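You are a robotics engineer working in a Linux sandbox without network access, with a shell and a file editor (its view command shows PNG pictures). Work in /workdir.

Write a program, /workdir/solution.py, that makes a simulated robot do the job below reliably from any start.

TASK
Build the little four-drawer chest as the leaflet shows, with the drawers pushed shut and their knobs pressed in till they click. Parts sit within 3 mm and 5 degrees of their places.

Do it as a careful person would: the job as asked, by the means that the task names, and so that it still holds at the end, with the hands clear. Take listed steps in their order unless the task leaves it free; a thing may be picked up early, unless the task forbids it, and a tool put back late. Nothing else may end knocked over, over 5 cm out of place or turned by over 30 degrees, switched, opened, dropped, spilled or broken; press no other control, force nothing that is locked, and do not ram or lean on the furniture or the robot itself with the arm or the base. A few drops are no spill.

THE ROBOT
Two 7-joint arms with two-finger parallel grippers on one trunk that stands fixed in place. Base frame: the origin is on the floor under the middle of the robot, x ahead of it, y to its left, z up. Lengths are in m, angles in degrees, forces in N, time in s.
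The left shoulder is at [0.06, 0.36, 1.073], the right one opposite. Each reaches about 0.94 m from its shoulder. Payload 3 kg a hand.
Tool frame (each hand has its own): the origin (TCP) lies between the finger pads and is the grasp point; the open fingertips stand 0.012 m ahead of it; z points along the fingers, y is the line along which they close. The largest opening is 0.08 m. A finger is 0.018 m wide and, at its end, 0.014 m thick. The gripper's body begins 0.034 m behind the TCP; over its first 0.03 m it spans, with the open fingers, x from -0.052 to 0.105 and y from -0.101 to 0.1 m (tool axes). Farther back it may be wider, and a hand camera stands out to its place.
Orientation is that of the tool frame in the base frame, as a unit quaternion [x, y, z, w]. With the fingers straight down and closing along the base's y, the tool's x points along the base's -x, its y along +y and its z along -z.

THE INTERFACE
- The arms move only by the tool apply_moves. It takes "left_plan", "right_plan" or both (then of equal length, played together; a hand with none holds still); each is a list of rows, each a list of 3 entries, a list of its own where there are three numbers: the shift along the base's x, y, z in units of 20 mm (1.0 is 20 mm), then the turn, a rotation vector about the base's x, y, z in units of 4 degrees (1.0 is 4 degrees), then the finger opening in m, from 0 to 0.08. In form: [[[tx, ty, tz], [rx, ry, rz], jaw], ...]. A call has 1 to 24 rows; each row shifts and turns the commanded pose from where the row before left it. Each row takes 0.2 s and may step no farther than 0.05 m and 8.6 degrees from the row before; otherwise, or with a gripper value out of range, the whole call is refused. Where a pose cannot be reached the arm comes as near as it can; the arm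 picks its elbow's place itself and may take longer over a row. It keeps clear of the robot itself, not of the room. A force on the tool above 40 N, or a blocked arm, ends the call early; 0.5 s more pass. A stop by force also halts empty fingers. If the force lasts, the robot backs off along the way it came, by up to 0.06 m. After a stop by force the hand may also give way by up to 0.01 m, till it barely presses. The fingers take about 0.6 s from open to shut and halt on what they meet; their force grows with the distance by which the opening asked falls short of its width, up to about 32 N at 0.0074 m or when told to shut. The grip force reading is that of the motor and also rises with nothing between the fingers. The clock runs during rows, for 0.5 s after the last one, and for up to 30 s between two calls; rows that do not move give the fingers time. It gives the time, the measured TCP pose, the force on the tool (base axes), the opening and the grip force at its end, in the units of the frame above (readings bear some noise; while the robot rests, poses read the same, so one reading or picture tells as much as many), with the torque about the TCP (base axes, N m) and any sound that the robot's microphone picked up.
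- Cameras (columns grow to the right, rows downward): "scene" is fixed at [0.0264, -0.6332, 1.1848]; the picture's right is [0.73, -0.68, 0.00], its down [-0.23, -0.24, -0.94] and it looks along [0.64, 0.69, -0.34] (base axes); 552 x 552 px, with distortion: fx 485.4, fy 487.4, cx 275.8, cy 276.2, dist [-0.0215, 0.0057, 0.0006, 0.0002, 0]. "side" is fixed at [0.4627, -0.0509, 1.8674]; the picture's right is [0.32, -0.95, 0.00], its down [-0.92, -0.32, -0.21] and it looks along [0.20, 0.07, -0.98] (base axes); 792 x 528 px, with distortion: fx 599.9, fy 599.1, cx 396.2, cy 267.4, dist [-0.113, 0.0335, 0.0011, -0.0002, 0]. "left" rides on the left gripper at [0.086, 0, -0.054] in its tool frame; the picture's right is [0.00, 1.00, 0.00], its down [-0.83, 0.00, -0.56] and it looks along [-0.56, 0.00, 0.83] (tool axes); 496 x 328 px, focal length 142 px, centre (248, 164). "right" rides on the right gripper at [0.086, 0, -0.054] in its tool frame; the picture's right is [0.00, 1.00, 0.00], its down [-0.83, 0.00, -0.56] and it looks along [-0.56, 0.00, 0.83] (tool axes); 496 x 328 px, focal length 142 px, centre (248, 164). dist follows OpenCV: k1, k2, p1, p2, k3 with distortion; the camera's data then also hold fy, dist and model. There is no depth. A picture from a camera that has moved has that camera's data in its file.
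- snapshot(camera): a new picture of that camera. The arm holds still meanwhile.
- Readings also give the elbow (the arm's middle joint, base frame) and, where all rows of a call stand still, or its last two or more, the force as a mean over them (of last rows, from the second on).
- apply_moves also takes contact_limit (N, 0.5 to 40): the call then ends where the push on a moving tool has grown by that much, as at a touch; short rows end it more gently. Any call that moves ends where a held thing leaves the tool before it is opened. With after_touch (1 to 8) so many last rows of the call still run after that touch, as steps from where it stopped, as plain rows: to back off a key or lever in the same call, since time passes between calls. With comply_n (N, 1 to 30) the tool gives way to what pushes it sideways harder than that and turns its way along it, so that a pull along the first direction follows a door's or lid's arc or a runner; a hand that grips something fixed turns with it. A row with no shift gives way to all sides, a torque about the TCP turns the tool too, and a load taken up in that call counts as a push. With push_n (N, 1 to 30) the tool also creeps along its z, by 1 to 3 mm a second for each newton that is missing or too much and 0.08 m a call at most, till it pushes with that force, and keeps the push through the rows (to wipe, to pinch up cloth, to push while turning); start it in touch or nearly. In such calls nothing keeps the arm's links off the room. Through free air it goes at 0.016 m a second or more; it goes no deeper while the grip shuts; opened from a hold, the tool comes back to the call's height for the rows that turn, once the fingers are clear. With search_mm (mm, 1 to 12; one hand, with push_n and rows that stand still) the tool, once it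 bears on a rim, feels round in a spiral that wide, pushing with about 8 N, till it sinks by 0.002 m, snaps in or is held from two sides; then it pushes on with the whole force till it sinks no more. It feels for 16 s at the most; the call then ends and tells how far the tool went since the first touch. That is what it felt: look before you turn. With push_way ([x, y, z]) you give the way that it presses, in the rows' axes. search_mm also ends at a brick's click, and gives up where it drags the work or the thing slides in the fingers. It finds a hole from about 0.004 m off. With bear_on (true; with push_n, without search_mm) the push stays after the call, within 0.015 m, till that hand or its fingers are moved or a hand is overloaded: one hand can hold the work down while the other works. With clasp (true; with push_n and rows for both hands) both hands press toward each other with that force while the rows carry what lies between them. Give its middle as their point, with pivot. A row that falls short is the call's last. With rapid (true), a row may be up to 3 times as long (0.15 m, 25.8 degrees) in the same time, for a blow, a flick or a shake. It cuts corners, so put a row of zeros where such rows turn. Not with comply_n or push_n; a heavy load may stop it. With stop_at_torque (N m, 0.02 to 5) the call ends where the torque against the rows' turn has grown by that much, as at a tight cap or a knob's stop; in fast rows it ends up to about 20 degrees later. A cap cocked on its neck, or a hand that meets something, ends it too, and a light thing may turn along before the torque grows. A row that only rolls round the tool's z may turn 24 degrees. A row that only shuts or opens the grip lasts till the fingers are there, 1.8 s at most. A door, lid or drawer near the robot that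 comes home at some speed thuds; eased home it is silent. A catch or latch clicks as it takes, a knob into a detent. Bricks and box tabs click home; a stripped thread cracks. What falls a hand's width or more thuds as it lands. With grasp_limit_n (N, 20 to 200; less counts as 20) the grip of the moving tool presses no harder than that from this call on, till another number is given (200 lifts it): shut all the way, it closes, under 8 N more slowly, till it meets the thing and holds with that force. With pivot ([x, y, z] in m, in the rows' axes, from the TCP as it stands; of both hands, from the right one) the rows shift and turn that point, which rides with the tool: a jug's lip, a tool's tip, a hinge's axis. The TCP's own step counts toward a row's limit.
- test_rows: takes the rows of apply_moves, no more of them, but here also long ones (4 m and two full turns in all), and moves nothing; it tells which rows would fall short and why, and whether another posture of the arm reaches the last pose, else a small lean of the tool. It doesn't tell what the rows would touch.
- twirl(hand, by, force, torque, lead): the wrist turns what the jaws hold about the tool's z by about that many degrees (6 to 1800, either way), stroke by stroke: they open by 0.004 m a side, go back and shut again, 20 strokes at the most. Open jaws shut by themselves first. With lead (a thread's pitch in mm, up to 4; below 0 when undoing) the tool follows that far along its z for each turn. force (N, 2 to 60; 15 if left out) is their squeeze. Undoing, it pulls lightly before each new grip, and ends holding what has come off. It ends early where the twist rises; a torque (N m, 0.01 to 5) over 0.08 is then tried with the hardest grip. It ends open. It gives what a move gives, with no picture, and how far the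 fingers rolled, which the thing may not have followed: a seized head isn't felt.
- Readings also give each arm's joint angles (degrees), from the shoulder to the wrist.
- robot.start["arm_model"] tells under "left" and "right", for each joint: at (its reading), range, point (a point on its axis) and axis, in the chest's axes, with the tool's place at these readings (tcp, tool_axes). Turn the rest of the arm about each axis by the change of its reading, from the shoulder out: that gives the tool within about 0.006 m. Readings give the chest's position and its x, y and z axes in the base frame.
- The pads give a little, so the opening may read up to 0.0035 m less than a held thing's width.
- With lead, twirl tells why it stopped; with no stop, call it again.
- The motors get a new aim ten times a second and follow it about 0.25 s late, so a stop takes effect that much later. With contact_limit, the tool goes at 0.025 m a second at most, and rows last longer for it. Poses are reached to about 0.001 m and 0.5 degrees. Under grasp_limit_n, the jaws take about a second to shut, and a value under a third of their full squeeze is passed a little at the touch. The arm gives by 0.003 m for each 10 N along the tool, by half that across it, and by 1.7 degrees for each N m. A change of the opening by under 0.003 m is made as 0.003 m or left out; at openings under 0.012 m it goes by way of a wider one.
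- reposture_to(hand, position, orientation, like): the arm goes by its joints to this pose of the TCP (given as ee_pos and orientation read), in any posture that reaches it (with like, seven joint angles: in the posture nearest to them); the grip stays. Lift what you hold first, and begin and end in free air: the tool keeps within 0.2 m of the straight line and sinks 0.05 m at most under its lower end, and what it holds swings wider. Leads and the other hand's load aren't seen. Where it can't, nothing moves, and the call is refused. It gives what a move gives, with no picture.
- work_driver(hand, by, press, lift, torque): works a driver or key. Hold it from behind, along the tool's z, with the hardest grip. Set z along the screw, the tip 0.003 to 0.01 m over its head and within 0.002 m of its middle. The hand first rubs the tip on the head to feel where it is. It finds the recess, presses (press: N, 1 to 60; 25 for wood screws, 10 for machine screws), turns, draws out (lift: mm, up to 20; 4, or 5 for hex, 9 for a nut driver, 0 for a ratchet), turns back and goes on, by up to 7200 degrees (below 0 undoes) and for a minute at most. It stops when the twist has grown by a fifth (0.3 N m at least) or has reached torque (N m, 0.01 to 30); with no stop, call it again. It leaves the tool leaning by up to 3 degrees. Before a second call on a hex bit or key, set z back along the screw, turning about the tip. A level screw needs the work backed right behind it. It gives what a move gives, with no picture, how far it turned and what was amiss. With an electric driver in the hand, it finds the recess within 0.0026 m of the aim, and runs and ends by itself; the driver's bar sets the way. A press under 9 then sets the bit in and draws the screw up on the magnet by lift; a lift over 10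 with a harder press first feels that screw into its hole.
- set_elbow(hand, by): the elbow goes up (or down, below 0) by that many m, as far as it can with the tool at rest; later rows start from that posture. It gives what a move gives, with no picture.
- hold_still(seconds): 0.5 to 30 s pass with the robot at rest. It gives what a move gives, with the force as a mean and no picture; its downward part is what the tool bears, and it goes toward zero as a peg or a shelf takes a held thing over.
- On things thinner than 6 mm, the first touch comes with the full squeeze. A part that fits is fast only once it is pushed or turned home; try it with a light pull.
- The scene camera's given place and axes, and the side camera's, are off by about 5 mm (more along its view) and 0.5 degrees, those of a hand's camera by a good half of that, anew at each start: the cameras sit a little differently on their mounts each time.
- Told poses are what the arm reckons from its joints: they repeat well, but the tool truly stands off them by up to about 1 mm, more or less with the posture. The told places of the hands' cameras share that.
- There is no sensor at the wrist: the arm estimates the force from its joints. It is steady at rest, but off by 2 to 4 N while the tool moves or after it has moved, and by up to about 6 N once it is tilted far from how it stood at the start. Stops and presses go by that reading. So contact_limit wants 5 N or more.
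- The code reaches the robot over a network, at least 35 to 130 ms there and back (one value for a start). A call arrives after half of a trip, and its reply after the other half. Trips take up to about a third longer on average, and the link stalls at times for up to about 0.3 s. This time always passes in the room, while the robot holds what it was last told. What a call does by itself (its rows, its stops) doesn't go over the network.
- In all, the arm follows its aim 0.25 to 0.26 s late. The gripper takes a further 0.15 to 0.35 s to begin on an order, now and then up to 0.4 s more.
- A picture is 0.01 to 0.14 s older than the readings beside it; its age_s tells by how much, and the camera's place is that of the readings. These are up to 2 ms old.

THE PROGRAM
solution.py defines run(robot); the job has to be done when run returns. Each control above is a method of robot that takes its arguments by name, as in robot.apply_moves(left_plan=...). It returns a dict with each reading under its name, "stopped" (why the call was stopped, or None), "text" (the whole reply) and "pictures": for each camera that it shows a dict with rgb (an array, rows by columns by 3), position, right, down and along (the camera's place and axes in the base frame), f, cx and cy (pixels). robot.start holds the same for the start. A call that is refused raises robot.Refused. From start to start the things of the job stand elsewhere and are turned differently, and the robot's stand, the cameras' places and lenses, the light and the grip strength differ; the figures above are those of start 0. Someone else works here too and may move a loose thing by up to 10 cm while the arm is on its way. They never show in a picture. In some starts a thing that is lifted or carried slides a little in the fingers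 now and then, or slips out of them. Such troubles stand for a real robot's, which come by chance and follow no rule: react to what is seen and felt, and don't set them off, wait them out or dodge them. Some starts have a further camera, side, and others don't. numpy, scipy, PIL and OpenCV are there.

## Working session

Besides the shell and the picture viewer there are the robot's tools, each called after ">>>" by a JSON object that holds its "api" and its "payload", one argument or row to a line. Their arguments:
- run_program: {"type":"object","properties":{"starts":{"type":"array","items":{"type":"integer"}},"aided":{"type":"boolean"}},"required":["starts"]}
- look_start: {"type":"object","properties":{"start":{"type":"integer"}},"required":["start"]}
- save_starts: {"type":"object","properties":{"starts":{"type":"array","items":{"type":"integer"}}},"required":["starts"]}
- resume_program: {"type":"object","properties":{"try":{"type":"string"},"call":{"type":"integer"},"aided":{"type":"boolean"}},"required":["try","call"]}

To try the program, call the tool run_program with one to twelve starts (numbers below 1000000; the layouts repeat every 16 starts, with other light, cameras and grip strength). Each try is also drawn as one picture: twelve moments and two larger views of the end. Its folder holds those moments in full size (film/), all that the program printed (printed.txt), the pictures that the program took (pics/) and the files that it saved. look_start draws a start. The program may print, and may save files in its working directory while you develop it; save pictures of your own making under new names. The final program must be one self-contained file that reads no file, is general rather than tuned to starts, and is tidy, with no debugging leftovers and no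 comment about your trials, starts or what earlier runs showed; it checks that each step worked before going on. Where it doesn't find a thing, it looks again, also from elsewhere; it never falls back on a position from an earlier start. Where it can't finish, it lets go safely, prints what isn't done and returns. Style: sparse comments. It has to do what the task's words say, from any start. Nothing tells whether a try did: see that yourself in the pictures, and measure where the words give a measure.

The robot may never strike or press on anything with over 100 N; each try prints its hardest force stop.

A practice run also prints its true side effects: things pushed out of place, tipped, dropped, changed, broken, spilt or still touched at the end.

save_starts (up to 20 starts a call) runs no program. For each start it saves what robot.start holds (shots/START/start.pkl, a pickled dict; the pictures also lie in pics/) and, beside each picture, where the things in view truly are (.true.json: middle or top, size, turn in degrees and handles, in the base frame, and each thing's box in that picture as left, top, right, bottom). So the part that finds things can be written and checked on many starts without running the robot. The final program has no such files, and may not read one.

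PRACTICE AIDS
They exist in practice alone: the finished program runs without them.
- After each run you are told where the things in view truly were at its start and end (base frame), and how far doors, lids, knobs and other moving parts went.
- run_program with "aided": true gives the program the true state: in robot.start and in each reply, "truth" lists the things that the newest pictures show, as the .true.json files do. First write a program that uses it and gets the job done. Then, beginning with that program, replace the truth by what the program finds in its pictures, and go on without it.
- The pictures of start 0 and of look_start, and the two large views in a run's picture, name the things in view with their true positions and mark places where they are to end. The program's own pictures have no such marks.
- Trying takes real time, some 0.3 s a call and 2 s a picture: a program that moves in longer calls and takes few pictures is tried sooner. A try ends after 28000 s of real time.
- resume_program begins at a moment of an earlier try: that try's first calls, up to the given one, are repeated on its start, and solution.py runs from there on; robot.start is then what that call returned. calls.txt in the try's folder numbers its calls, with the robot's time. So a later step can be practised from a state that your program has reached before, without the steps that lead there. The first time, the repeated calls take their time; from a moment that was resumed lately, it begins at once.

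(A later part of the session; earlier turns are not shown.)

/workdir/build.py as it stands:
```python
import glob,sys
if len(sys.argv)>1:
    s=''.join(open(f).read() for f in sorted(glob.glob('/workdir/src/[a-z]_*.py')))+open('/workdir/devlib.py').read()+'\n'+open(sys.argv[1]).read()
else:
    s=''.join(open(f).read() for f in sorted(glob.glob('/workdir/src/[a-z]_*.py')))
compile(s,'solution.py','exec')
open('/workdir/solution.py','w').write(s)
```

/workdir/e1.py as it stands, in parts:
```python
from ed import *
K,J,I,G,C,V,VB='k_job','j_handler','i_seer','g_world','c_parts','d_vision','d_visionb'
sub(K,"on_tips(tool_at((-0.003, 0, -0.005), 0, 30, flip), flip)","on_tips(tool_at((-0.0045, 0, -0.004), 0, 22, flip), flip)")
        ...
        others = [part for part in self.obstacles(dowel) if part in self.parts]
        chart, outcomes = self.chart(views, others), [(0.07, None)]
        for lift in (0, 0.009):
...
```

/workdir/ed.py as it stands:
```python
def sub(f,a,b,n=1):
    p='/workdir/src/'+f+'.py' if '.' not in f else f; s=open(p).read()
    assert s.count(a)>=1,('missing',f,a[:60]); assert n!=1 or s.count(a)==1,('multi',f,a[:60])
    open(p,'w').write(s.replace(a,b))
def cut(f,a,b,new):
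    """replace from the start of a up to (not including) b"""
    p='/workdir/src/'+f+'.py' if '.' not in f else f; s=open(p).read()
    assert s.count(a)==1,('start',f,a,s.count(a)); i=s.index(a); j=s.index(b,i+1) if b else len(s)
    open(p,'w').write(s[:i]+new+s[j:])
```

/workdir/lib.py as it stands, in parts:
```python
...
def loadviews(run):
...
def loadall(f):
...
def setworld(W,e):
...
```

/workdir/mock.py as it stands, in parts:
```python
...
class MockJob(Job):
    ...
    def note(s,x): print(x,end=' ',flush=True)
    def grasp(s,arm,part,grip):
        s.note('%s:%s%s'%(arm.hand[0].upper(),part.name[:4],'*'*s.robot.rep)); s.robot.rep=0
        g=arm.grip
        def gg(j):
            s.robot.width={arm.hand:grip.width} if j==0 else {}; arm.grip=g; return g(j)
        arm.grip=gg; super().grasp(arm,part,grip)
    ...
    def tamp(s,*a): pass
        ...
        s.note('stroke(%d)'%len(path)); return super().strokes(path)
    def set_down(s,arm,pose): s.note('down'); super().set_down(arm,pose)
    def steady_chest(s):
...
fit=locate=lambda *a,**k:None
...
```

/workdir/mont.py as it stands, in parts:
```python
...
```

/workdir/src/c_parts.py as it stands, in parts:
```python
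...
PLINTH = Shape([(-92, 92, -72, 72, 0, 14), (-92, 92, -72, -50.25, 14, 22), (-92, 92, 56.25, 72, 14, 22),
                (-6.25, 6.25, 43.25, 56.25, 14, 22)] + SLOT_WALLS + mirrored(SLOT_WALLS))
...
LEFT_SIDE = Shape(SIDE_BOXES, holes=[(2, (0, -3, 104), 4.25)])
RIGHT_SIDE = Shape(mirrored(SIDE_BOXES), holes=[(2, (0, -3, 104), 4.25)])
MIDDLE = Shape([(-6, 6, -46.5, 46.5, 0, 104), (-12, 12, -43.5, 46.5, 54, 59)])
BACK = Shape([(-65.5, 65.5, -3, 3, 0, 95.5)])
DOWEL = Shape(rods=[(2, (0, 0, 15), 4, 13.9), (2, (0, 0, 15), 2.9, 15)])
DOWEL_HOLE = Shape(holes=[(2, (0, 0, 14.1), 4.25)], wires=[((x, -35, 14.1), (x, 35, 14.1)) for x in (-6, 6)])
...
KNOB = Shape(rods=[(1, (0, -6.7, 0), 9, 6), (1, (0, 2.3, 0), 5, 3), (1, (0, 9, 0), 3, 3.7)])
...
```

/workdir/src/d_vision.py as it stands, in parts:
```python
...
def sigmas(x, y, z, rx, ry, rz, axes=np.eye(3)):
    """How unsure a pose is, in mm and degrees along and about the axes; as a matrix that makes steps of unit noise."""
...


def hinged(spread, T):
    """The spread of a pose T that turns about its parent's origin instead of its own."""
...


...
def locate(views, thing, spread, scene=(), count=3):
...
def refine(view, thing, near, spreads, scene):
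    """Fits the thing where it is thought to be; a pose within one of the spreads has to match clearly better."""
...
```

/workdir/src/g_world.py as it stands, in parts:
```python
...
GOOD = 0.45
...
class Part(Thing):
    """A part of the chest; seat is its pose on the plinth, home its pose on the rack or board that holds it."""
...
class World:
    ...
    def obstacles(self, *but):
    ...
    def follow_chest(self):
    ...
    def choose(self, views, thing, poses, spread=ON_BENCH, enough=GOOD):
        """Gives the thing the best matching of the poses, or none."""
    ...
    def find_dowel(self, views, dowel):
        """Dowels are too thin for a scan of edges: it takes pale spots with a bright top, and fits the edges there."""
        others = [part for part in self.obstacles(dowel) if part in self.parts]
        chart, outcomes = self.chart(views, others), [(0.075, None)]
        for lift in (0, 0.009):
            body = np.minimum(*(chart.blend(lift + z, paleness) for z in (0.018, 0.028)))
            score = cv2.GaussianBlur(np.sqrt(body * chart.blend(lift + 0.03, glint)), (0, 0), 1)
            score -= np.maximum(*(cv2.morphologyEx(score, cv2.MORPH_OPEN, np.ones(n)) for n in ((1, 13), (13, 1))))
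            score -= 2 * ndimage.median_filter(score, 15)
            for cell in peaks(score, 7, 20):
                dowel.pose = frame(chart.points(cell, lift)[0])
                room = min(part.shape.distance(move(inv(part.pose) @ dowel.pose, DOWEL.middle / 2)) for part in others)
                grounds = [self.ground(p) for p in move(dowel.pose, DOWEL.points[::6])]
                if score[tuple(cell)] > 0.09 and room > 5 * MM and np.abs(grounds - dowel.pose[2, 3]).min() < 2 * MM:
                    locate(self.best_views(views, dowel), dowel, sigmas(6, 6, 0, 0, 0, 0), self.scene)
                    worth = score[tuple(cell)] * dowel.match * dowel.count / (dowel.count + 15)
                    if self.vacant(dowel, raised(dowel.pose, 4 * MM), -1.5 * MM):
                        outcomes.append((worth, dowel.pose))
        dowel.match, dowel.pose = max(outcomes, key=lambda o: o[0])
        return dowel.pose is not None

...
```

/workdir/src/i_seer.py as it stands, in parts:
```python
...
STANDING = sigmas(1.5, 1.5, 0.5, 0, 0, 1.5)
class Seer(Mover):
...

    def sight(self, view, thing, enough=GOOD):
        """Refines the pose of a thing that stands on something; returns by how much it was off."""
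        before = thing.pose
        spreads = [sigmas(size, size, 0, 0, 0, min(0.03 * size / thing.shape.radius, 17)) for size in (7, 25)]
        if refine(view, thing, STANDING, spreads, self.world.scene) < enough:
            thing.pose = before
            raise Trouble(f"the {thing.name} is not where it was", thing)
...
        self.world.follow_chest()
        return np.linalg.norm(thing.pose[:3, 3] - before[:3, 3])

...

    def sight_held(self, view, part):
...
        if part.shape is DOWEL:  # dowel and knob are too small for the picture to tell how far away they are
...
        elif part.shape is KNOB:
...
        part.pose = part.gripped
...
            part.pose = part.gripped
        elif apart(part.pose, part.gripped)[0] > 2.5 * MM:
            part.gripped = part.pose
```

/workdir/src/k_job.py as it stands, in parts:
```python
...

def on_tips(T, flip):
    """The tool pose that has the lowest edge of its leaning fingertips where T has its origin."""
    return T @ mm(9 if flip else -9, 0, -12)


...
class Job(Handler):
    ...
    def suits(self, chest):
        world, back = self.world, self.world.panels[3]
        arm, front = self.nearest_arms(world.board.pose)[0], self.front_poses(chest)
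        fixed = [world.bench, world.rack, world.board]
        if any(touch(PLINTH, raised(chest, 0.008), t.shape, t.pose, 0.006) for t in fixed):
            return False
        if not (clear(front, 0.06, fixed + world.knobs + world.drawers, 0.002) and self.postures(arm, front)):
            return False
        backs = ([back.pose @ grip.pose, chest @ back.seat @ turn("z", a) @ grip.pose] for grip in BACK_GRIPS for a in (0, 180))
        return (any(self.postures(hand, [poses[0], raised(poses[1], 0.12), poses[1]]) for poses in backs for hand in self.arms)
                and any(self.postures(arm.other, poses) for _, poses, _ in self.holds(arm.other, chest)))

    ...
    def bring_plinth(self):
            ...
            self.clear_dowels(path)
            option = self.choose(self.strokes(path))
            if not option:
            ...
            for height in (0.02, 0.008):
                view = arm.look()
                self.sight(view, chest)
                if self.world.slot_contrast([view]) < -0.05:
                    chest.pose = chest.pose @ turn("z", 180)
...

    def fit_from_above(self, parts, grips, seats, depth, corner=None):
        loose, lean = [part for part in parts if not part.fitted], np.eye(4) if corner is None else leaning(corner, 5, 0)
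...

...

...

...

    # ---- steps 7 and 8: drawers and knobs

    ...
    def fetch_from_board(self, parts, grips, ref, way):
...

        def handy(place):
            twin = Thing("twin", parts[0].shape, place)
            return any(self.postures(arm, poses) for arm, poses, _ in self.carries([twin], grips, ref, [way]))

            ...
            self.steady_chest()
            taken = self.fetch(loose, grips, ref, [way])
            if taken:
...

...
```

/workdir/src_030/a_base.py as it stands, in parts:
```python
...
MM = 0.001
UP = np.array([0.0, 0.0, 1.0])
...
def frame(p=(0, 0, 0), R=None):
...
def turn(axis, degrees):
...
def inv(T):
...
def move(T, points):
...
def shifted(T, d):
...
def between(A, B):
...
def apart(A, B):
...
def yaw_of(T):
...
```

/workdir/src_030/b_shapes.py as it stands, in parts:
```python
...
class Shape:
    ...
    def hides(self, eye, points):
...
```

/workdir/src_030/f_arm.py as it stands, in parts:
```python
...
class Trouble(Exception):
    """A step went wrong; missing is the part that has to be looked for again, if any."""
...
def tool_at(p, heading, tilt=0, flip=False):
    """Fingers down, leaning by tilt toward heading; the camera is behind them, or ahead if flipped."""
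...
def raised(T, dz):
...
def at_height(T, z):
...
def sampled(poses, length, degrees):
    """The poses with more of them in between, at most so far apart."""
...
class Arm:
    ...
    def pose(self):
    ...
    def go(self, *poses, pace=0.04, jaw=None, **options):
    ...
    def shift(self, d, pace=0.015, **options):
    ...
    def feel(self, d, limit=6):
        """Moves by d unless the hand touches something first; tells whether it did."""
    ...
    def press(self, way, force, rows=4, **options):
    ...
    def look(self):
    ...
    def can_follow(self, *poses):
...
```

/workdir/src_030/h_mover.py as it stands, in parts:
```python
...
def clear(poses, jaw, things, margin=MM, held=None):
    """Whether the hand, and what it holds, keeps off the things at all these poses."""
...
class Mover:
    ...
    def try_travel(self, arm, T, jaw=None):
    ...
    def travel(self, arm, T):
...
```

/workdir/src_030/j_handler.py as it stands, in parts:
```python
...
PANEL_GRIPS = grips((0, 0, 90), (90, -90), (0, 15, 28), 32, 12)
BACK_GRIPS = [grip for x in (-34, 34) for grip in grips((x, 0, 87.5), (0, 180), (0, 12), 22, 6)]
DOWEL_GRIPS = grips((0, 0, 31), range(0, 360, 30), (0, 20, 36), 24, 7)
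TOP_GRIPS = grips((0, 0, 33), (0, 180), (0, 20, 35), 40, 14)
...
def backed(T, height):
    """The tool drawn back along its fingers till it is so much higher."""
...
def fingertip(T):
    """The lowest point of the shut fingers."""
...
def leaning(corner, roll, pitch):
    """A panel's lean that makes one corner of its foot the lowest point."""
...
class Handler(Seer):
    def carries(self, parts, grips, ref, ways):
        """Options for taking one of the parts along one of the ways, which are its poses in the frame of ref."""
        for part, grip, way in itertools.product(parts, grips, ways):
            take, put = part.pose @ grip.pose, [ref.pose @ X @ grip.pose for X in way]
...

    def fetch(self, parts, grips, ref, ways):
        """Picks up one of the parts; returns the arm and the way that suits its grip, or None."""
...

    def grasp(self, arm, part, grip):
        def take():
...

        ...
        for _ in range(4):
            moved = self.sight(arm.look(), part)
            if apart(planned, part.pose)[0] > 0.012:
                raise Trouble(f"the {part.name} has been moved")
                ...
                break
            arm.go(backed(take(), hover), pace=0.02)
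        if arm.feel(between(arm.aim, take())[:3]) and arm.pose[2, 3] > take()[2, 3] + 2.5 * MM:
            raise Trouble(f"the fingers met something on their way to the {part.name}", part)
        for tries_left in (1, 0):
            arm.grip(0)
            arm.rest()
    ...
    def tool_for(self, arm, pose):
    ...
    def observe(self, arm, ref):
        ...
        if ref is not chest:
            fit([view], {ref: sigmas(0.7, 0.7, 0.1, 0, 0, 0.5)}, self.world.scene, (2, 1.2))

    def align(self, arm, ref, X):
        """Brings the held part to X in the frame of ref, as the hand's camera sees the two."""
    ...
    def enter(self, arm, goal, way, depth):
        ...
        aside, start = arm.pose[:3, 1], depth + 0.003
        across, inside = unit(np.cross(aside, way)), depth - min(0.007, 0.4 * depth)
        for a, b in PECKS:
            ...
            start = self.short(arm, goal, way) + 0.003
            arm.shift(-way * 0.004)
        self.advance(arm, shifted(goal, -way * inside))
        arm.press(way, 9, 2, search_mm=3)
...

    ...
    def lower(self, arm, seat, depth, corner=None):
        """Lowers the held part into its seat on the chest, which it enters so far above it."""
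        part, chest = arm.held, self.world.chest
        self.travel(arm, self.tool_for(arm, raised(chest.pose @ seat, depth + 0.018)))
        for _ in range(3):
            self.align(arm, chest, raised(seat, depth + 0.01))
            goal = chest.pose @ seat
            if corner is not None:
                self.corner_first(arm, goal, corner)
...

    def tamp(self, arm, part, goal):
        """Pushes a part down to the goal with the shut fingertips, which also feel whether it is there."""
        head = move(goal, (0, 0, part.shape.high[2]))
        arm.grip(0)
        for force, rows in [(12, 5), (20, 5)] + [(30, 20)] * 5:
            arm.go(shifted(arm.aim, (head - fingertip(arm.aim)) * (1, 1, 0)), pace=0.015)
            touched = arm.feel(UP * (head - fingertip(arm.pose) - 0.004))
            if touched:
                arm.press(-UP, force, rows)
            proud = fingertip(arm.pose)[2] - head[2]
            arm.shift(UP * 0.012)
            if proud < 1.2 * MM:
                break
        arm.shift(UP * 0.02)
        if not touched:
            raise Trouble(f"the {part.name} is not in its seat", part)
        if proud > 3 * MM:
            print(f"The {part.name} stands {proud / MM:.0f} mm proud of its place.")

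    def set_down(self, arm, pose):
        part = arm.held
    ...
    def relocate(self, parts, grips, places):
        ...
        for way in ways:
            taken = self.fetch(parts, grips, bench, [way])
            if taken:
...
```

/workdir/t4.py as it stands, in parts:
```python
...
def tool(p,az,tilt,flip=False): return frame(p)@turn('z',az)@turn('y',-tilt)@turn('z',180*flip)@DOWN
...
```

```bash
cd /workdir && grep -c "0.07, None" src/g_world.py; cat > e2.py <<'E'
from ed import *
K,J,I,G,C,V,VB='k_job','j_handler','i_seer','g_world','c_parts','d_vision','d_visionb'
sub(G,"[(0.07, None)]","[(0.075, None)]")
cut(I,"    def sight(self","",'''    def sight(self, view, thing, enough=GOOD):
        """Refines the pose of a thing that stands on something; returns by how much it was off."""
        before = thing.pose
        spreads = [sigmas(size, size, 0, 0, 0, min(0.03 * size / thing.shape.radius, 17)) for size in (7, 25)]
        if refine(view, thing, STANDING, spreads, self.world.scene) < enough:
            thing.pose = before
            raise Trouble(f"the {thing.name} is not where it was", thing)
        if thing.shape is DOWEL:
            thing.pose = frame(thing.pose[:3, 3], before[:3, :3])
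        self.world.follow_chest()
        return np.linalg.norm(thing.pose[:3, 3] - before[:3, 3])

    def triangulate(self, arm, view, dowel):
        """One view hardly tells how far away a dowel stands, so the hand rolls aside for a second one."""
        here, level, things = arm.aim, dowel.pose[2, 3], self.obstacles(arm)
        for height, angle in itertools.product((0, 0.03), (80, -80, 45, -45)):
            way = [raised(here, height), raised(here, height) @ turn("z", angle)]
            camera = move(way[1], arm.eye.pose[:3, 3])
            hidden = any(t.shape.hides(move(inv(t.pose), camera), move(inv(t.pose) @ dowel.pose, [DOWEL.middle]))[0]
                         for t in things if t is not dowel)
            if not hidden and clear(sampled(way, 0.015, 9), arm.jaw, things, 0.005) and arm.can_follow(*way):
                arm.go(*way)
                locate([view, arm.look()], dowel, sigmas(6, 6, 2, 0, 0, 0), self.world.scene)
                dowel.pose = at_height(dowel.pose, level)
                return arm.go(way[0], here)

    def sight_held(self, view, part):
        """Measures how the part lies between the fingers, where it may have slid or swung."""
        near = hinged(sigmas(1.2, 0.3, 1.2, 0.3, 0.8, 0.3), part.gripped)
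        wide = [hinged(sigmas(x, 0, z, 0, swing, 0), part.gripped) for x, z, swing in ((2, 2, 7), (9, 9, 2))]
        if part.shape is DOWEL:  # dowel and knob are too small for the picture to tell how far away they are
            near, wide = sigmas(0.3, 0.7, 0.2, 0, 0, 0), []
        elif part.shape is KNOB:
            near, *wide = (sigmas(x, y, 0, 0, 0, 0, part.pose[:3, :3]) for x, y in ((0.3, 1), (0, 6)))
        part.pose = part.gripped
        if refine(view, part, near, wide, self.world.scene) < 0.4:
            part.pose = part.gripped
        elif apart(part.pose, part.gripped)[0] > 2.5 * MM:
            part.gripped = part.pose
''')
E
python3 e2.py && cat > q4.py <<'E'
"""held fits, old against new, errors to the truth (less the chest's bias)"""
from lib import *
import sys,types
from multiprocessing import Pool
def one(r):
    ev=loadall(r+'/events.pkl'); V,eyes=loadviews(r); out=[]; g={}
    for k,e in enumerate(ev[:-1]):
        if e['kind']=='sight': g.pop(e['i'],None)
        if e['kind']!='held' or not e['truth'] or e['i'] in (5,6) or e['i']>11 or ev[k+1]['i']!=0: continue
        v=V[e['n']]; v.eye.pose=e['eye']; W=setworld(World(),e); p=W.parts[e['i']]
        p.gripped=g.setdefault(e['i'],e['before']); p.pose=e['before']
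        Seer.sight_held(types.SimpleNamespace(world=W),v,p); g[e['i']]=p.gripped
        pl=[t for t in e['truth'] if t['name']=='chest plinth']
        if not pl: continue
        dp=np.array(pl[0]['centre'])-move(ev[k+1]['after'],PLINTH.middle); errs=[]
        for T in (e['after'],p.pose):
            c=move(v.tool@T,p.shape.middle); d=min((np.array(t['centre'])-c for t in e['truth'] if p.name.split()[0] in t['name']),key=np.linalg.norm,default=np.zeros(3))
            errs.append((d-dp)@v.tool[:3,:3]*1e3)
        out.append((r[5:],e['n'],p.name,e['match'],p.match,errs[0],errs[1],np.degrees(between(e['after'],p.pose)[4])))
    return out
runs=[r for r in sorted(glob.glob('runs/027*')+glob.glob('runs/030*')) if glob.glob(r+'/events.pkl')]
A=sum(Pool(2).map(one,runs),[])
for name in sorted({a[2] for a in A}):
    B=[a for a in A if a[2]==name]; print(name,len(B),*[np.round(np.sqrt(np.mean([a[k]**2 for a in B],0)),2) for k in (5,6)],'m %.2f %.2f'%tuple(np.mean([a[3:5] for a in B],0)))
for a in A:
    if np.abs(a[5]-a[6]).max()>1 or abs(a[7])>1: print(*a[:3],'m%.2f %.2f'%a[3:5],np.round(a[5],1),np.round(a[6],1),'%.1f'%a[7])
E
time python3 q4.py
```

```text
1
back panel 28 [0.68 0.55 0.74] [0.65 0.53 0.71] m 0.97 0.97
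drawer 77 [0.93 0.78 0.63] [0.89 0.76 0.62] m 0.74 0.73
left side panel 41 [0.53 0.43 0.64] [0.57 0.43 0.66] m 0.85 0.85
middle panel 45 [0.96 0.44 1.1 ] [0.98 0.42 0.61] m 0.81 0.83
right side panel 65 [1.55 0.63 0.95] [0.51 0.52 0.31] m 0.79 0.86
top 9 [0.82 0.69 0.37] [0.82 0.69 0.35] m 0.70 0.71
027_start7 26 left side panel m0.87 0.83 [-1.1 -0.4  1.2] [ 0.5 -0.4  1.3] -1.1
027_start7 45 middle panel m0.70 0.79 [ 0.6 -0.5 -4.9] [-1.2 -0.3  1.4] -2.4
027_start7 46 middle panel m0.70 0.74 [ 0.6 -0.4 -4.7] [-1.4  0.   1.3] -2.2
027_start7 47 middle panel m0.85 0.78 [-2.  -0.1 -0.2] [-2.3 -0.   1.1] -0.6
027_start7 51 back panel m0.94 0.94 [-0.5  0.5  2.4] [0.4 0.5 0.5] 0.6
027_start7 52 back panel m0.94 0.94 [-1.8  0.3  1.7] [-0.7  0.2 -0.3] 0.6
027_start9 28 left side panel m0.94 0.85 [0.1 0.6 0.2] [-1.3  0.7  0.8] 0.0
027_start9 37 right side panel m0.71 0.85 [-1.1  0.1  0.2] [0.9 0.  0. ] -1.3
030_start20 40 right side panel m0.70 0.86 [2.1 0.6 1.1] [-0.6  0.4  0.6] 4.1
030_start20 41 right side panel m0.64 0.87 [ 3.4  0.7 -0.1] [0.5 0.5 0. ] 3.6
030_start20 42 right side panel m0.71 0.86 [ 2.8  0.7 -0. ] [ 0.1  0.5 -0. ] 3.7
030_start20 43 right side panel m0.60 0.71 [ 3.7  0.6 -0. ] [0.2 0.1 0.3] 4.2
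030_start20 44 right side panel m0.68 0.87 [3.7 0.5 0.1] [0.5 0.2 0.2] 4.4
030_start20 45 right side panel m0.65 0.88 [ 3.1  0.  -0.2] [-0.1 -0.2 -0.1] 4.1
030_start20 46 right side panel m0.66 0.88 [2.1 0.4 0.9] [0.3 0.1 0.2] 2.9
030_start20 57 right side panel m0.74 0.87 [ 4.8  0.4 -1. ] [0.5 0.2 0.2] 1.7
030_start20 58 right side panel m0.68 0.88 [1.9 1.1 0. ] [-0.8  0.8  0.3] 3.7
030_start20 59 right side panel m0.68 0.86 [ 2.3  1.  -0.3] [-0.6  0.7  0. ] 3.3
030_start20 60 right side panel m0.55 0.87 [ 2.8  0.4 -0.1] [-0.6  0.1  0.3] 4.2
030_start20 61 right side panel m0.71 0.88 [ 1.1 -0.1  3.8] [-0.9 -0.4  0.1] 3.1
030_start20 62 right side panel m0.65 0.87 [1.9 0.8 3.5] [-0.   0.4  0.1] 2.9
030_start20 63 right side panel m0.69 0.84 [2.1 1.3 3.5] [0.4 0.9 0.2] 2.8
030_start20 73 right side panel m0.65 0.81 [ 3.5  0.7 -0. ] [0.9 0.5 0.1] 3.7
030_start20 74 right side panel m0.64 0.88 [2.  0.9 0.2] [-0.4  0.7  0.4] 3.8
030_start20 75 right side panel m0.55 0.89 [ 2.   0.5 -0.4] [-0.3  0.3 -0.2] 3.6
030_start20 76 right side panel m0.55 0.85 [ 2.8  1.5 -0.8] [-0.2  1.   0.4] 4.3
030_start20 77 right side panel m0.68 0.88 [1.5 1.6 3.1] [-0.4  1.3 -0.2] 2.8
030_start20 84 middle panel m0.80 0.94 [-0.  -0.  -0.1] [ 0.7 -0.1 -1.6] 0.6
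030_start20 85 middle panel m0.85 0.95 [ 0.1 -0.   0.6] [ 0.8 -0.1 -0.9] 0.6
030_start20 131 drawer m0.69 0.72 [ 1.3  0.6 -0.5] [0.7 0.7 0.5] -2.4
030_start20 132 drawer m0.73 0.70 [ 1.5  1.1 -0.3] [1.3 1.1 0.1] -1.3
030_start20 133 drawer m0.74 0.69 [ 0.8  0.5 -0.1] [0.6 0.5 0.4] -1.3
real	0m31.780s
user	0m54.809s
sys	0m2.819s
```

```bash
cd /workdir && cat > e3.py <<'E'
from ed import *
K,J,I,G,C,V,VB='k_job','j_handler','i_seer','g_world','c_parts','d_vision','d_visionb'
cut(J,"    def fetch(self","    def grasp(",'''    def fetch(self, options):
        """Picks up the part of the first option that works; returns the arm and the way for it, or None."""
        option = self.choose(options)
        if option:
            arm, _, (part, grip, way) = option
            self.grasp(arm, part, grip)
            return arm, way

''')
sub(J,'''            moved = self.sight(arm.look(), part)
''','''            view = arm.look()
            moved = self.sight(view, part)
''')
sub(J,'''            arm.go(backed(take(), hover), pace=0.02)
''','''            arm.go(backed(take(), hover), pace=0.02)
        if part.shape is DOWEL:
            self.triangulate(arm, view, part)
            arm.go(backed(take(), hover - 0.006), pace=0.02)
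''')
sub(J,'''            fit([view], {ref: sigmas(0.7, 0.7, 0.1, 0, 0, 0.5)}, self.world.scene, (2, 1.2))
''','''            ref.pose, play = chest.pose @ ref.seat, 1.5 if ref.shape is DOWEL_HOLE else 0.7  # a side panel may lean
            fit([view], {ref: sigmas(play, 0.7, 0, 0, 0, 0.5, chest.pose[:3, :3])}, self.world.scene, (2, 1.2))
''')
sub(J,"depth - min(0.007, 0.4 * depth)","depth - np.clip(depth / 4, 0.003, 0.007)")
sub(J,"            arm.shift(-way * 0.004)\n","            arm.shift(-way * 0.005)\n")
sub(J,'''        self.travel(arm, self.tool_for(arm, raised(chest.pose @ seat, depth + 0.018)))
        for _ in range(3):
            self.align(arm, chest, raised(seat, depth + 0.01))
            goal = chest.pose @ seat
''','''        ref = Part("hole", DOWEL_HOLE, frame(seat[:3, 3])) if part.shape is DOWEL else chest
        self.travel(arm, self.tool_for(arm, raised(chest.pose @ seat, depth + 0.018)))
        for _ in range(3):
            self.align(arm, ref, raised(inv(ref.seat) @ seat, depth + 0.01))
            goal = ref.pose @ inv(ref.seat) @ seat
''')
cut(J,"    def tamp(self","    def set_down(",'''    def tamp(self, arm, part, goal):
        """Pushes a part down to the goal with the shut fingertips, which also feel whether it is there."""
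        head, proud = move(goal, (0, 0, part.shape.high[2])), np.inf
        arm.grip(0)
        self.try_travel(arm, tool_at(head + UP * 0.04, yaw_of(arm.aim) + 180))
        for force, rows in [(12, 5), (20, 5)] + [(30, 20)] * 5:
            arm.go(shifted(arm.aim, (head - fingertip(arm.aim)) * (1, 1, 0)), pace=0.015)
            arm.feel(UP * (head - fingertip(arm.pose) - 0.003))
            arm.press(-UP, force, rows)
            before, proud = proud, fingertip(arm.pose)[2] - head[2]
            arm.shift(UP * (0.008 + force * 0.0004))
            if proud < 1.2 * MM or force == 30 and proud < 2.7 * MM and before - proud < 0.2 * MM:
                break
        arm.shift(UP * 0.02)
        if proud < -5 * MM:
            raise Trouble(f"the {part.name} is not in its seat", part)
        if proud > 3 * MM:
            print(f"The {part.name} stands {proud / MM:.0f} mm proud of its place.")

''')
sub(J,"self.fetch(parts, grips, bench, [way])","self.fetch(self.carries(parts, grips, bench, [way]))")
sub(K,"self.fetch(loose, grips, ref, [way])","self.fetch(self.carries(loose, grips, ref, [way]))")
cut(K,"    def fit_from_above(","    # ---- steps 7",'''    def fit_from_above(self, parts, grips, seats_for, depth, corner=None):
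        loose, lean = [part for part in parts if not part.fitted], np.eye(4) if corner is None else leaning(corner, 5, 0)

        def options():
            for grip in grips:
                ways = [[raised(S, depth + 0.018), raised(S @ lean, 0.004), S] for S in seats_for(grip)]
                yield from self.carries(loose, [grip], self.world.chest, ways)

        taken = self.fetch(options())
        if not taken:
            raise Trouble(f"no way to fit the {parts[0].name}", min(loose, key=lambda part: part.match))
        arm, way = taken
        self.lower(arm, way[-1], depth, corner)

    def fit_panel(self, panel):
        if panel.shape is BACK:
            self.fit_from_above([panel], BACK_GRIPS, lambda _: either_way(panel.seat), 0.096)
        else:
            corner = {LEFT_SIDE: (-6, -53, 0), RIGHT_SIDE: (6, 53, 0), MIDDLE: (-6, -46.5, 0)}[panel.shape]
            self.fit_from_above([panel], PANEL_GRIPS, lambda _: [panel.seat], 0.008, np.array(corner) * MM)

    def fit_dowel(self, seat):
        """The camera is to look along the panel, where a dowel that misses its hole cannot pass beside it."""
        self.fit_from_above(self.world.dowels, DOWEL_GRIPS,
                            lambda grip: either_way(seat @ turn("z", 90 - yaw_of(grip.pose))), 0.014)

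    def fit_top(self):
        top = self.world.top
        self.fit_from_above([top], TOP_GRIPS, lambda _: either_way(top.seat), 0.016)

''')
sub(K,'''def on_tips(''','''def either_way(seat):
    return [seat, seat @ turn("z", 180)]


def on_tips(''')
sub(K,'''chest @ back.seat @ turn("z", a) @ grip.pose] for grip in BACK_GRIPS for a in (0, 180))''','''chest @ S @ grip.pose] for grip in BACK_GRIPS for S in either_way(back.seat))''')
E
python3 e3.py && cat mall.sh && sed -n 1,200p mock.py | grep -n "def \|class " | head -40
```

```text
export OMP_NUM_THREADS=1; cd /workdir; (python3 mock.py 0 1 2 3 4 5 6 7 > /tmp/m0.txt 2>&1 &  python3 mock.py 8 9 10 11 12 13 14 15 > /tmp/m1.txt 2>&1; wait); cat /tmp/m0.txt /tmp/m1.txt | sed 's/L:left L:righ L:midd L:back/PANELS/; s/R:knob R:knob R:knob R:knob/KNOBS/; s/ station([0-9 ]*) 0.[0-9]s//; s/hold(-*0 42 t0)/H/g' | cut -c1-400 | head -60
5:class Refused(Exception): pass
6:class Fake:
8:    def __init__(s,n):
13:    def follow(s,h,plan,fine):
24:    def reply(s,text=''):
28:    def apply_moves(s,**k):
36:    def test_rows(s,**k):
39:    def set_elbow(s,hand,by):
43:    def reposture_to(s,hand,position,orientation,like):
48:def layout(n):
54:class MockJob(Job):
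55:    def find_bench(s):
62:    def survey(s):
70:    def sight(s,*a,**k): return 0
71:    def sight_held(s,*a): pass
72:    def choose_station(s):
74:    def note(s,x): print(x,end=' ',flush=True)
75:    def grasp(s,arm,part,grip):
78:        def gg(j):
81:    def release(s,arm,away): s.robot.width={}; super().release(arm,away)
82:    def tamp(s,*a): pass
83:    def strokes(s,path):
85:    def set_down(s,arm,pose): s.note('down'); super().set_down(arm,pose)
86:    def steady_chest(s):
89:    def attempt(s,step,*a): step(*a)
```

```bash
cd /workdir && sed -n 44,110p mock.py
```

```text
        T=frame(position,Rotation.from_quat(orientation).as_matrix()); q,ok,_=s.ch[hand].solve(T,np.radians([like]),40)
        if not ok[0]: raise Refused()
        s.T[hand],s.q[hand]=T,q[0]; s.t+=4; s.rep+=1
        return s.reply()
def layout(n):
    th=truth_things(truth(n%16)+truth(n%16+16) if n%16<6 else truth(n%16)); W={}
    for t in th:
        if not any(apart(t.pose,o.pose)[0]<0.004 for o in W.get(t.shape,[])): W.setdefault(t.shape,[]).append(t)
    return W
EDGE={3,7,8,9,11,13,15}
class MockJob(Job):
    def find_bench(s):
        w=s.world; L=layout(s.n); Rb=turn('z',-45 if s.n%16==1 else 0)
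        w.rack.pose=L[BACK][0].pose@inv(w.panels[3].home)
        ds=L[DRAWER]; M=ds[0].pose; M=min(ds,key=lambda t:(inv(M)@t.pose)[0,3]).pose; w.board.pose=M@inv(w.drawers[0].home)
        y=move(inv(Rb),(w.rack.pose[:3,3]+w.board.pose[:3,3])/2)[1]
        w.bench.pose=Rb@frame((0.595 if s.n%16 in EDGE else 0.545,y,0.74))
        w.leaflet.shape=Shape(np.array([((0.35 if s.n%16 in EDGE else 0.385)+0.3*z,0.6,-0.4,0.4,z,z+0.03) for z in np.arange(0,0.3,0.03)])/MM,step=12)
    def survey(s):
        s.views_from(SURVEY); w=s.world; L=layout(s.n); w.leaflet.pose=w.bench.pose
        for p in w.parts:
            if p.holder: p.pose=p.holder.pose@p.home
        w.chest.pose=L[PLINTH][0].pose; w.top.pose=L[TOP][0].pose
        ds=[frame(t.pose[:3,3]) for t in L[DOWEL]]
        if len(ds)<2: ds.append(w.rack.pose@mm(112,0,9))
        for d,T in zip(w.dowels,ds): d.pose=T
    def sight(s,*a,**k): return 0
    def sight_held(s,*a): pass
    def choose_station(s):
        t=time.time(); super().choose_station(); X=inv(s.world.bench.pose)@s.station@inv(FACING); s.note('station(%.0f %.0f %.0f) %.1fs'%(X[0,3]*1e3,X[1,3]*1e3,yaw_of(X),time.time()-t))
    def note(s,x): print(x,end=' ',flush=True)
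    def grasp(s,arm,part,grip):
        s.note('%s:%s%s'%(arm.hand[0].upper(),part.name[:4],'*'*s.robot.rep)); s.robot.rep=0
        g=arm.grip
        def gg(j):
            s.robot.width={arm.hand:grip.width} if j==0 else {}; arm.grip=g; return g(j)
        arm.grip=gg; super().grasp(arm,part,grip)
    def release(s,arm,away): s.robot.width={}; super().release(arm,away)
    def tamp(s,*a): pass
    def strokes(s,path):
        s.note('stroke(%d)'%len(path)); return super().strokes(path)
    def set_down(s,arm,pose): s.note('down'); super().set_down(arm,pose)
    def steady_chest(s):
        if not s.steadying:
            super().steady_chest(); X=inv(s.world.chest.pose)@s.steadying.pose; s.note('hold(%.0f %.0f t%.0f)'%(X[0,3]*1e3,X[1,3]*1e3,np.degrees(np.arccos(min(1,-X[2,2])))))
    def attempt(s,step,*a): step(*a)
Arm.look=lambda s:None
fit=locate=lambda *a,**k:None
import lib; lib.fit=lib.locate=fit; lib.misfit=lambda *a:0; World.slot_contrast=lambda *a:1
if __name__=='__main__':
  for n in map(int,sys.argv[1:]):
    t=time.time(); print('==',n,end=' '); f=Fake(n); j=MockJob(f); j.n=n
    try: j.build(); j.withdraw()
    except Trouble as e: print('TROUBLE',e,end=' ')
    print('| sim %.0f real %.0f'%(f.t,time.time()-t))
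```

```bash
cd /workdir && python3 - <<'E'
from ed import *
sub('/workdir/mock.py','''    def tamp(s,*a): pass
''','''    def tamp(s,*a): pass
    def triangulate(s,arm,v,d):
        r=super().triangulate(arm,v,d); s.note('t%.0f%s'%(np.degrees(np.arccos(min(1,-arm.pose[2,2]))),'' if r else 'NOTRI'))
''')
E
time sh mall.sh
```

```text
== 0 stroke(39) PANELS L:dowe t0 L:dowe t20 L:top H R:draw* R:draw R:draw R:draw down H R:draw    !short right [ 676.62 -195.78 1090.  ] r[178.87 -46.98   2.6 ] [-80. -59.  87. 123.  91.  34. 119.]
   !short right [ 679.52 -194.    845.  ] r[180. -47.  -0.] [-103.  -59.  124.  112.  137.   13.   99.]
R:knob* R:knob R:knob R:knob down H R:knob | sim 652 real 11
== 1 station(135 7 20) 3.2s stroke(27) R:left* R:righ R:midd R:back R:dowe t0 R:dowe t0 R:top hold(-73 40 t60) R:draw R:draw down hold(-73 40 t60) R:draw R:draw down hold(-73 40 t60) R:draw R:draw down hold(-73 40 t60) R:draw R:knob R:knob down hold(-73 40 t60) R:knob R:knob down hold(-73 40 t60) R:knob R:knob down hold(-73 40 t60) R:knob | sim 843 real 24
== 2 R:dowe t20 down R:dowe t0 down stroke(38) L:left* L:righ L:midd L:back R:dowe t0 R:dowe t0 L:top H R:draw R:draw R:draw R:draw* down H R:draw KNOBS down H R:knob | sim 730 real 12
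== 3 R:dowe t20 down stroke(36) stroke(13) PANELS L:dowe t0 L:dowe t0 L:top H R:draw* R:draw R:draw R:draw* down H R:draw KNOBS* | sim 650 real 14
== 4 R:dowe t0 down stroke(46) PANELS R:dowe t0 L:dowe t20 L:top H R:draw R:draw R:draw* R:draw down H R:draw R:knob R:knob R:knob* R:knob down H R:knob | sim 704 real 10
== 5 L:dowe t0 down L:dowe t0 down stroke(51) PANELS L:dowe t0 L:dowe t0 L:top H R:draw R:draw R:draw R:draw* down H R:draw* R:knob R:knob R:knob* R:knob down H R:knob | sim 717 real 13
== 6 stroke(12) PANELS L:dowe t0 L:dowe t0 L:top H R:draw* R:draw R:draw* R:draw* down H R:draw* R:knob R:knob R:knob* R:knob down H R:knob* | sim 641 real 10
== 7 L:dowe t0 down stroke(11) PANELS L:dowe t0 L:dowe t0 L:top H R:draw* R:draw R:draw R:draw down H R:draw* KNOBS* | sim 627 real 8
== 8 L:dowe t0 down stroke(11) stroke(8) PANELS L:dowe t0 TROUBLE no way to fit the dowel | sim 245 real 4
== 9 R:dowe t0 down stroke(20) stroke(12) PANELS L:dowe t0 L:dowe t0 L:top H R:draw R:draw R:draw R:draw down H R:draw KNOBS* | sim 634 real 11
== 10 L:dowe t20 down stroke(24) PANELS L:dowe t0 L:dowe t0 L:top H R:draw R:draw R:draw R:draw down H R:draw KNOBS* | sim 619 real 8
== 11 L:dowe t0 down stroke(21) stroke(13) PANELS L:dowe t0 L:dowe t20 L:top H R:draw* R:draw R:draw R:draw* down H R:draw KNOBS* | sim 630 real 12
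== 12 L:dowe t20 down stroke(19) L:left L:righ L:midd R:back L:dowe t0 L:dowe t20 L:top H R:draw* R:draw* R:draw* down H R:draw R:draw down H R:draw* R:knob R:knob* R:knob down H R:knob R:knob down H R:knob* | sim 812 real 14
== 13 L:dowe t0 down R:dowe t0 down stroke(33) PANELS L:dowe t0 R:dowe t0 L:top H R:draw R:draw R:draw R:draw* down H R:draw KNOBS* | sim 678 real 11
== 14 R:dowe t0 down R:dowe t0 down stroke(10) PANELS L:dowe t0 R:dowe t0 L:top H R:draw R:draw R:draw* R:draw* down H R:draw R:knob R:knob R:knob* R:knob down H R:knob | sim 719 real 13
== 15 R:dowe t0 down R:dowe t0 down stroke(12) stroke(5) PANELS R:dowe t0 R:dowe t0 L:top H R:draw* R:draw R:draw R:draw* R:knob R:knob down H R:knob* R:knob down H R:knob* R:knob down H R:knob* | sim 776 real 14
real	1m41.736s
user	3m7.659s
sys	0m0.135s
```

```bash
cd /workdir && cat > e4.py <<'E'
from ed import *
K='k_job'
cut(K,"    def fit_from_above(","    # ---- steps 7",'''    def fit_from_above(self, parts, choices, depth, corner=None):
        """Fits one of the parts by the first of the choices (grip, seat) that the arms can manage."""
        loose, lean = [part for part in parts if not part.fitted], np.eye(4) if corner is None else leaning(corner, 5, 0)
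        ways = ((grip, [raised(S, depth + 0.018), raised(S @ lean, 0.004), S]) for grip, S in choices)
        taken = self.fetch(option for grip, way in ways for option in self.carries(loose, [grip], self.world.chest, way))
        if not taken:
            raise Trouble(f"no way to fit the {parts[0].name}", min(loose, key=lambda part: part.match))
        arm, way = taken
        self.lower(arm, way[-1], depth, corner)

    def fit_panel(self, panel):
        if panel.shape is BACK:
            self.fit_from_above([panel], itertools.product(BACK_GRIPS, either_way(panel.seat)), 0.096)
        else:
            corner = {LEFT_SIDE: (-6, -53, 0), RIGHT_SIDE: (6, 53, 0), MIDDLE: (-6, -46.5, 0)}[panel.shape]
            self.fit_from_above([panel], itertools.product(PANEL_GRIPS, [panel.seat]), 0.008, np.array(corner) * MM)

    def fit_dowel(self, seat):
        """The camera had best look along the panel: then a dowel that misses its hole cannot pass beside it."""
        choices = [(grip, S) for heading in (90, 60, 120, 30, 150, 0) for grip in DOWEL_GRIPS
                   for S in either_way(seat @ turn("z", heading - yaw_of(grip.pose)))]
        self.fit_from_above(self.world.dowels, choices, 0.014)

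    def fit_top(self):
        top = self.world.top
        self.fit_from_above([top], itertools.product(TOP_GRIPS, either_way(top.seat)), 0.016)

''')
J='j_handler'
sub(J,'''    def carries(self, parts, grips, ref, ways):
        """Options for taking one of the parts along one of the ways, which are its poses in the frame of ref."""
        for part, grip, way in itertools.product(parts, grips, ways):''','''    def carries(self, parts, grips, ref, way):
        """Options for taking one of the parts along the way, a list of its poses in the frame of ref."""
        for part, grip in itertools.product(parts, grips):''')
sub(J,"bench, [way]))","bench, way))")
sub(K,"self.carries(loose, grips, ref, [way])","self.carries(loose, grips, ref, way)")
sub(K,"self.carries([twin], grips, ref, [way])","self.carries([twin], grips, ref, way)")
E
python3 e4.py && OMP_NUM_THREADS=1 python3 mock.py 8 | cut -c1-300; python3 build.py x0.py
```

```text
== 8 station(135 19 0) 0.1s L:dowe t0 down stroke(11) stroke(8) L:left L:righ L:midd L:back L:dowe t0 L:dowe t36 L:top hold(0 42 t0) R:draw* R:draw R:draw R:draw down hold(0 42 t0) R:draw* R:knob R:knob R:knob R:knob down hold(0 42 t0) R:knob* | sim 669 real 11
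```

```bash
cd /workdir; ls; wc -l src/* solution.py; cat build.py; cat x0.py
```

```text
build.py
collect1.py
devlib.py
dv.py
e1.py
e2.py
e3.py
e4.py
e5.py
e6.py
e7.py
e8.py
ed.py
lib.py
m1.py
mall.sh
mock.py
mont.py
mv.py
pics
q1.py
q2.py
q3.py
q4.py
runs
shots
solution.py
src
src_030
start0
t1.py
t10.py
t11.py
t12.py
t2.py
t3.py
t4.py
t5.py
t6.py
t7.py
t8.py
t9.py
tab.py
tab2.py
tv.py
u1.py
u10.py
u11.py
u2.py
u3.py
u4.py
u5.py
u6.py
u7.py
u8.py
u9.py
v
w1.py
w2.py
w3.py
w4.py
w5.py
w6.py
w7.py
w8.py
w9.py
x0.py
x1.py
    77 src/a_base.py
   120 src/b_shapes.py
    26 src/c_parts.py
   263 src/d_vision.py
   129 src/d_visionb.py
    52 src/e_kin.py
   171 src/f_arm.py
   221 src/g_world.py
   169 src/h_mover.py
   104 src/i_seer.py
   255 src/j_handler.py
   354 src/k_job.py
  2043 solution.py
  3984 total
import glob,sys
if len(sys.argv)>1:
    s=''.join(open(f).read() for f in sorted(glob.glob('/workdir/src/[a-z]_*.py')))+open('/workdir/devlib.py').read()+'\n'+open(sys.argv[1]).read()
else:
    s=''.join(open(f).read() for f in sorted(glob.glob('/workdir/src/[a-z]_*.py')))
compile(s,'solution.py','exec')
open('/workdir/solution.py','w').write(s)
import time, traceback
def note(x):
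    with open('trace.txt','a') as f: f.write('# %s\n'%x)
_attempt=Job.attempt
def _att(self,step,*a):
    note('# '+step.__name__)
    _attempt(self,step,*a)
    print('%s%.0f'%(step.__name__[4:7],self.arms[0].state['time_s']),end=' ')
Job.attempt=_att
_T=Trouble.__init__
def _t(self,m,*a):
    _T(self,m,*a); note('TROUBLE '+m); job=_JOB[0]; W=job.world
    e=dict(msg=m,state={k:v for k,v in job.arms[0].state.items() if k!='pictures'},bench=W.bench.pose,leaflet=(W.leaflet.shape.boxes,W.leaflet.pose),rack=W.rack.pose,board=W.board.pose,
           parts=[(p.pose,p.hand,p.fitted,p.seat) for p in W.parts],station=job.station,steadying=job.steadying and job.steadying.hand,eyes=[a.eye.pose for a in job.arms],jaws=[a.jaw for a in job.arms],nviews=_N[0])
    with open('troubles.pkl','ab') as f: pickle.dump(e,f)
_JOB=[None]; _J=Job.__init__
def _j(self,r): _J(self,r); _JOB[0]=self
Job.__init__=_j
Trouble.__init__=_t
def _event(job,kind,view,thing,before):
    W=job.world
    e=dict(kind=kind,n=view.n,i=W.parts.index(thing),before=before,after=thing.pose,match=thing.match,eye=view.eye.pose,rack=W.rack.pose,board=W.board.pose,
           parts=[(p.pose,p.hand,p.fitted,p.seat) for p in W.parts],truth=view.truth,t=job.arms[0].state['time_s'])
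    with open('events.pkl','ab') as f: pickle.dump(e,f)
def _err(view,thing):
    if not view.truth: return ''
    c=move(view.placed(thing),(PLINTH if thing.name=='plinth' else thing.shape).middle)
    d=min((np.array(t['centre'])-c for t in view.truth if 'centre' in t and (thing.name.split()[0] in t['name'])),key=np.linalg.norm,default=np.ones(3))
    return ' TRUE%s'%np.round(d*1e3,1)
_sight=Seer.sight
def _s(self,view,thing,*a,**k):
    b=thing.pose
    try: d=_sight(self,view,thing,*a,**k)
    finally:
        note('sight v%d %s m%.2f %s%s'%(view.n,thing.name,thing.match,show(thing.pose),_err(view,thing))); _event(self,'sight',view,thing,b)
    return d
Seer.sight=_s
_sh=Seer.sight_held
def _s2(self,view,part):
    b=part.pose; _sh(self,view,part); arm=self.arms[HANDS.index(part.hand)]
    note('held v%d %s m%.2f off %s%s'%(view.n,part.name,part.match,show(arm.grip_used.pose@part.pose),_err(view,part))); _event(self,'held',view,part,b)
Seer.sight_held=_s2
_V2=View.__init__; _N=[0]; _TRUTH=[None]
def _num(self,*a,**k):
    _V2(self,*a,**k); self.n=_N[0]; _N[0]+=1; self.truth=_TRUTH[0]
View.__init__=_num
_cf=Arm.can_follow
def _c(self,*poses):
    chain=(self.aim,)+poses; rows=[self.row(between(A,B)) for A,B in zip(chain,poses)]
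    try: text=self.robot.test_rows(**{self.hand+'_plan':rows})['text']
    except self.robot.Refused as e: note('refused %s'%e); return False
    if 'fall short' in text: note('test %s n%d %s'%(self.hand[0],len(rows),text[:110].replace('\n',' ')))
    return 'fall short' not in text
Arm.can_follow=_c
_ro=Mover.route
def _r(self,arm,B):
    w=_ro(self,arm,B)
    if w is None: note('noroute %s %s'%(arm.hand[0],show(B)))
    return w
Mover.route=_r
_run=run
def run(robot):
    class Spy:
        def __getattr__(s,k): return getattr(robot,k)
        def snapshot(s,**k):
            r=robot.snapshot(**k); _TRUTH[0]=r.get('truth'); return r
    try: _run(Spy())
    except Exception: print(traceback.format_exc()[-900:])
```

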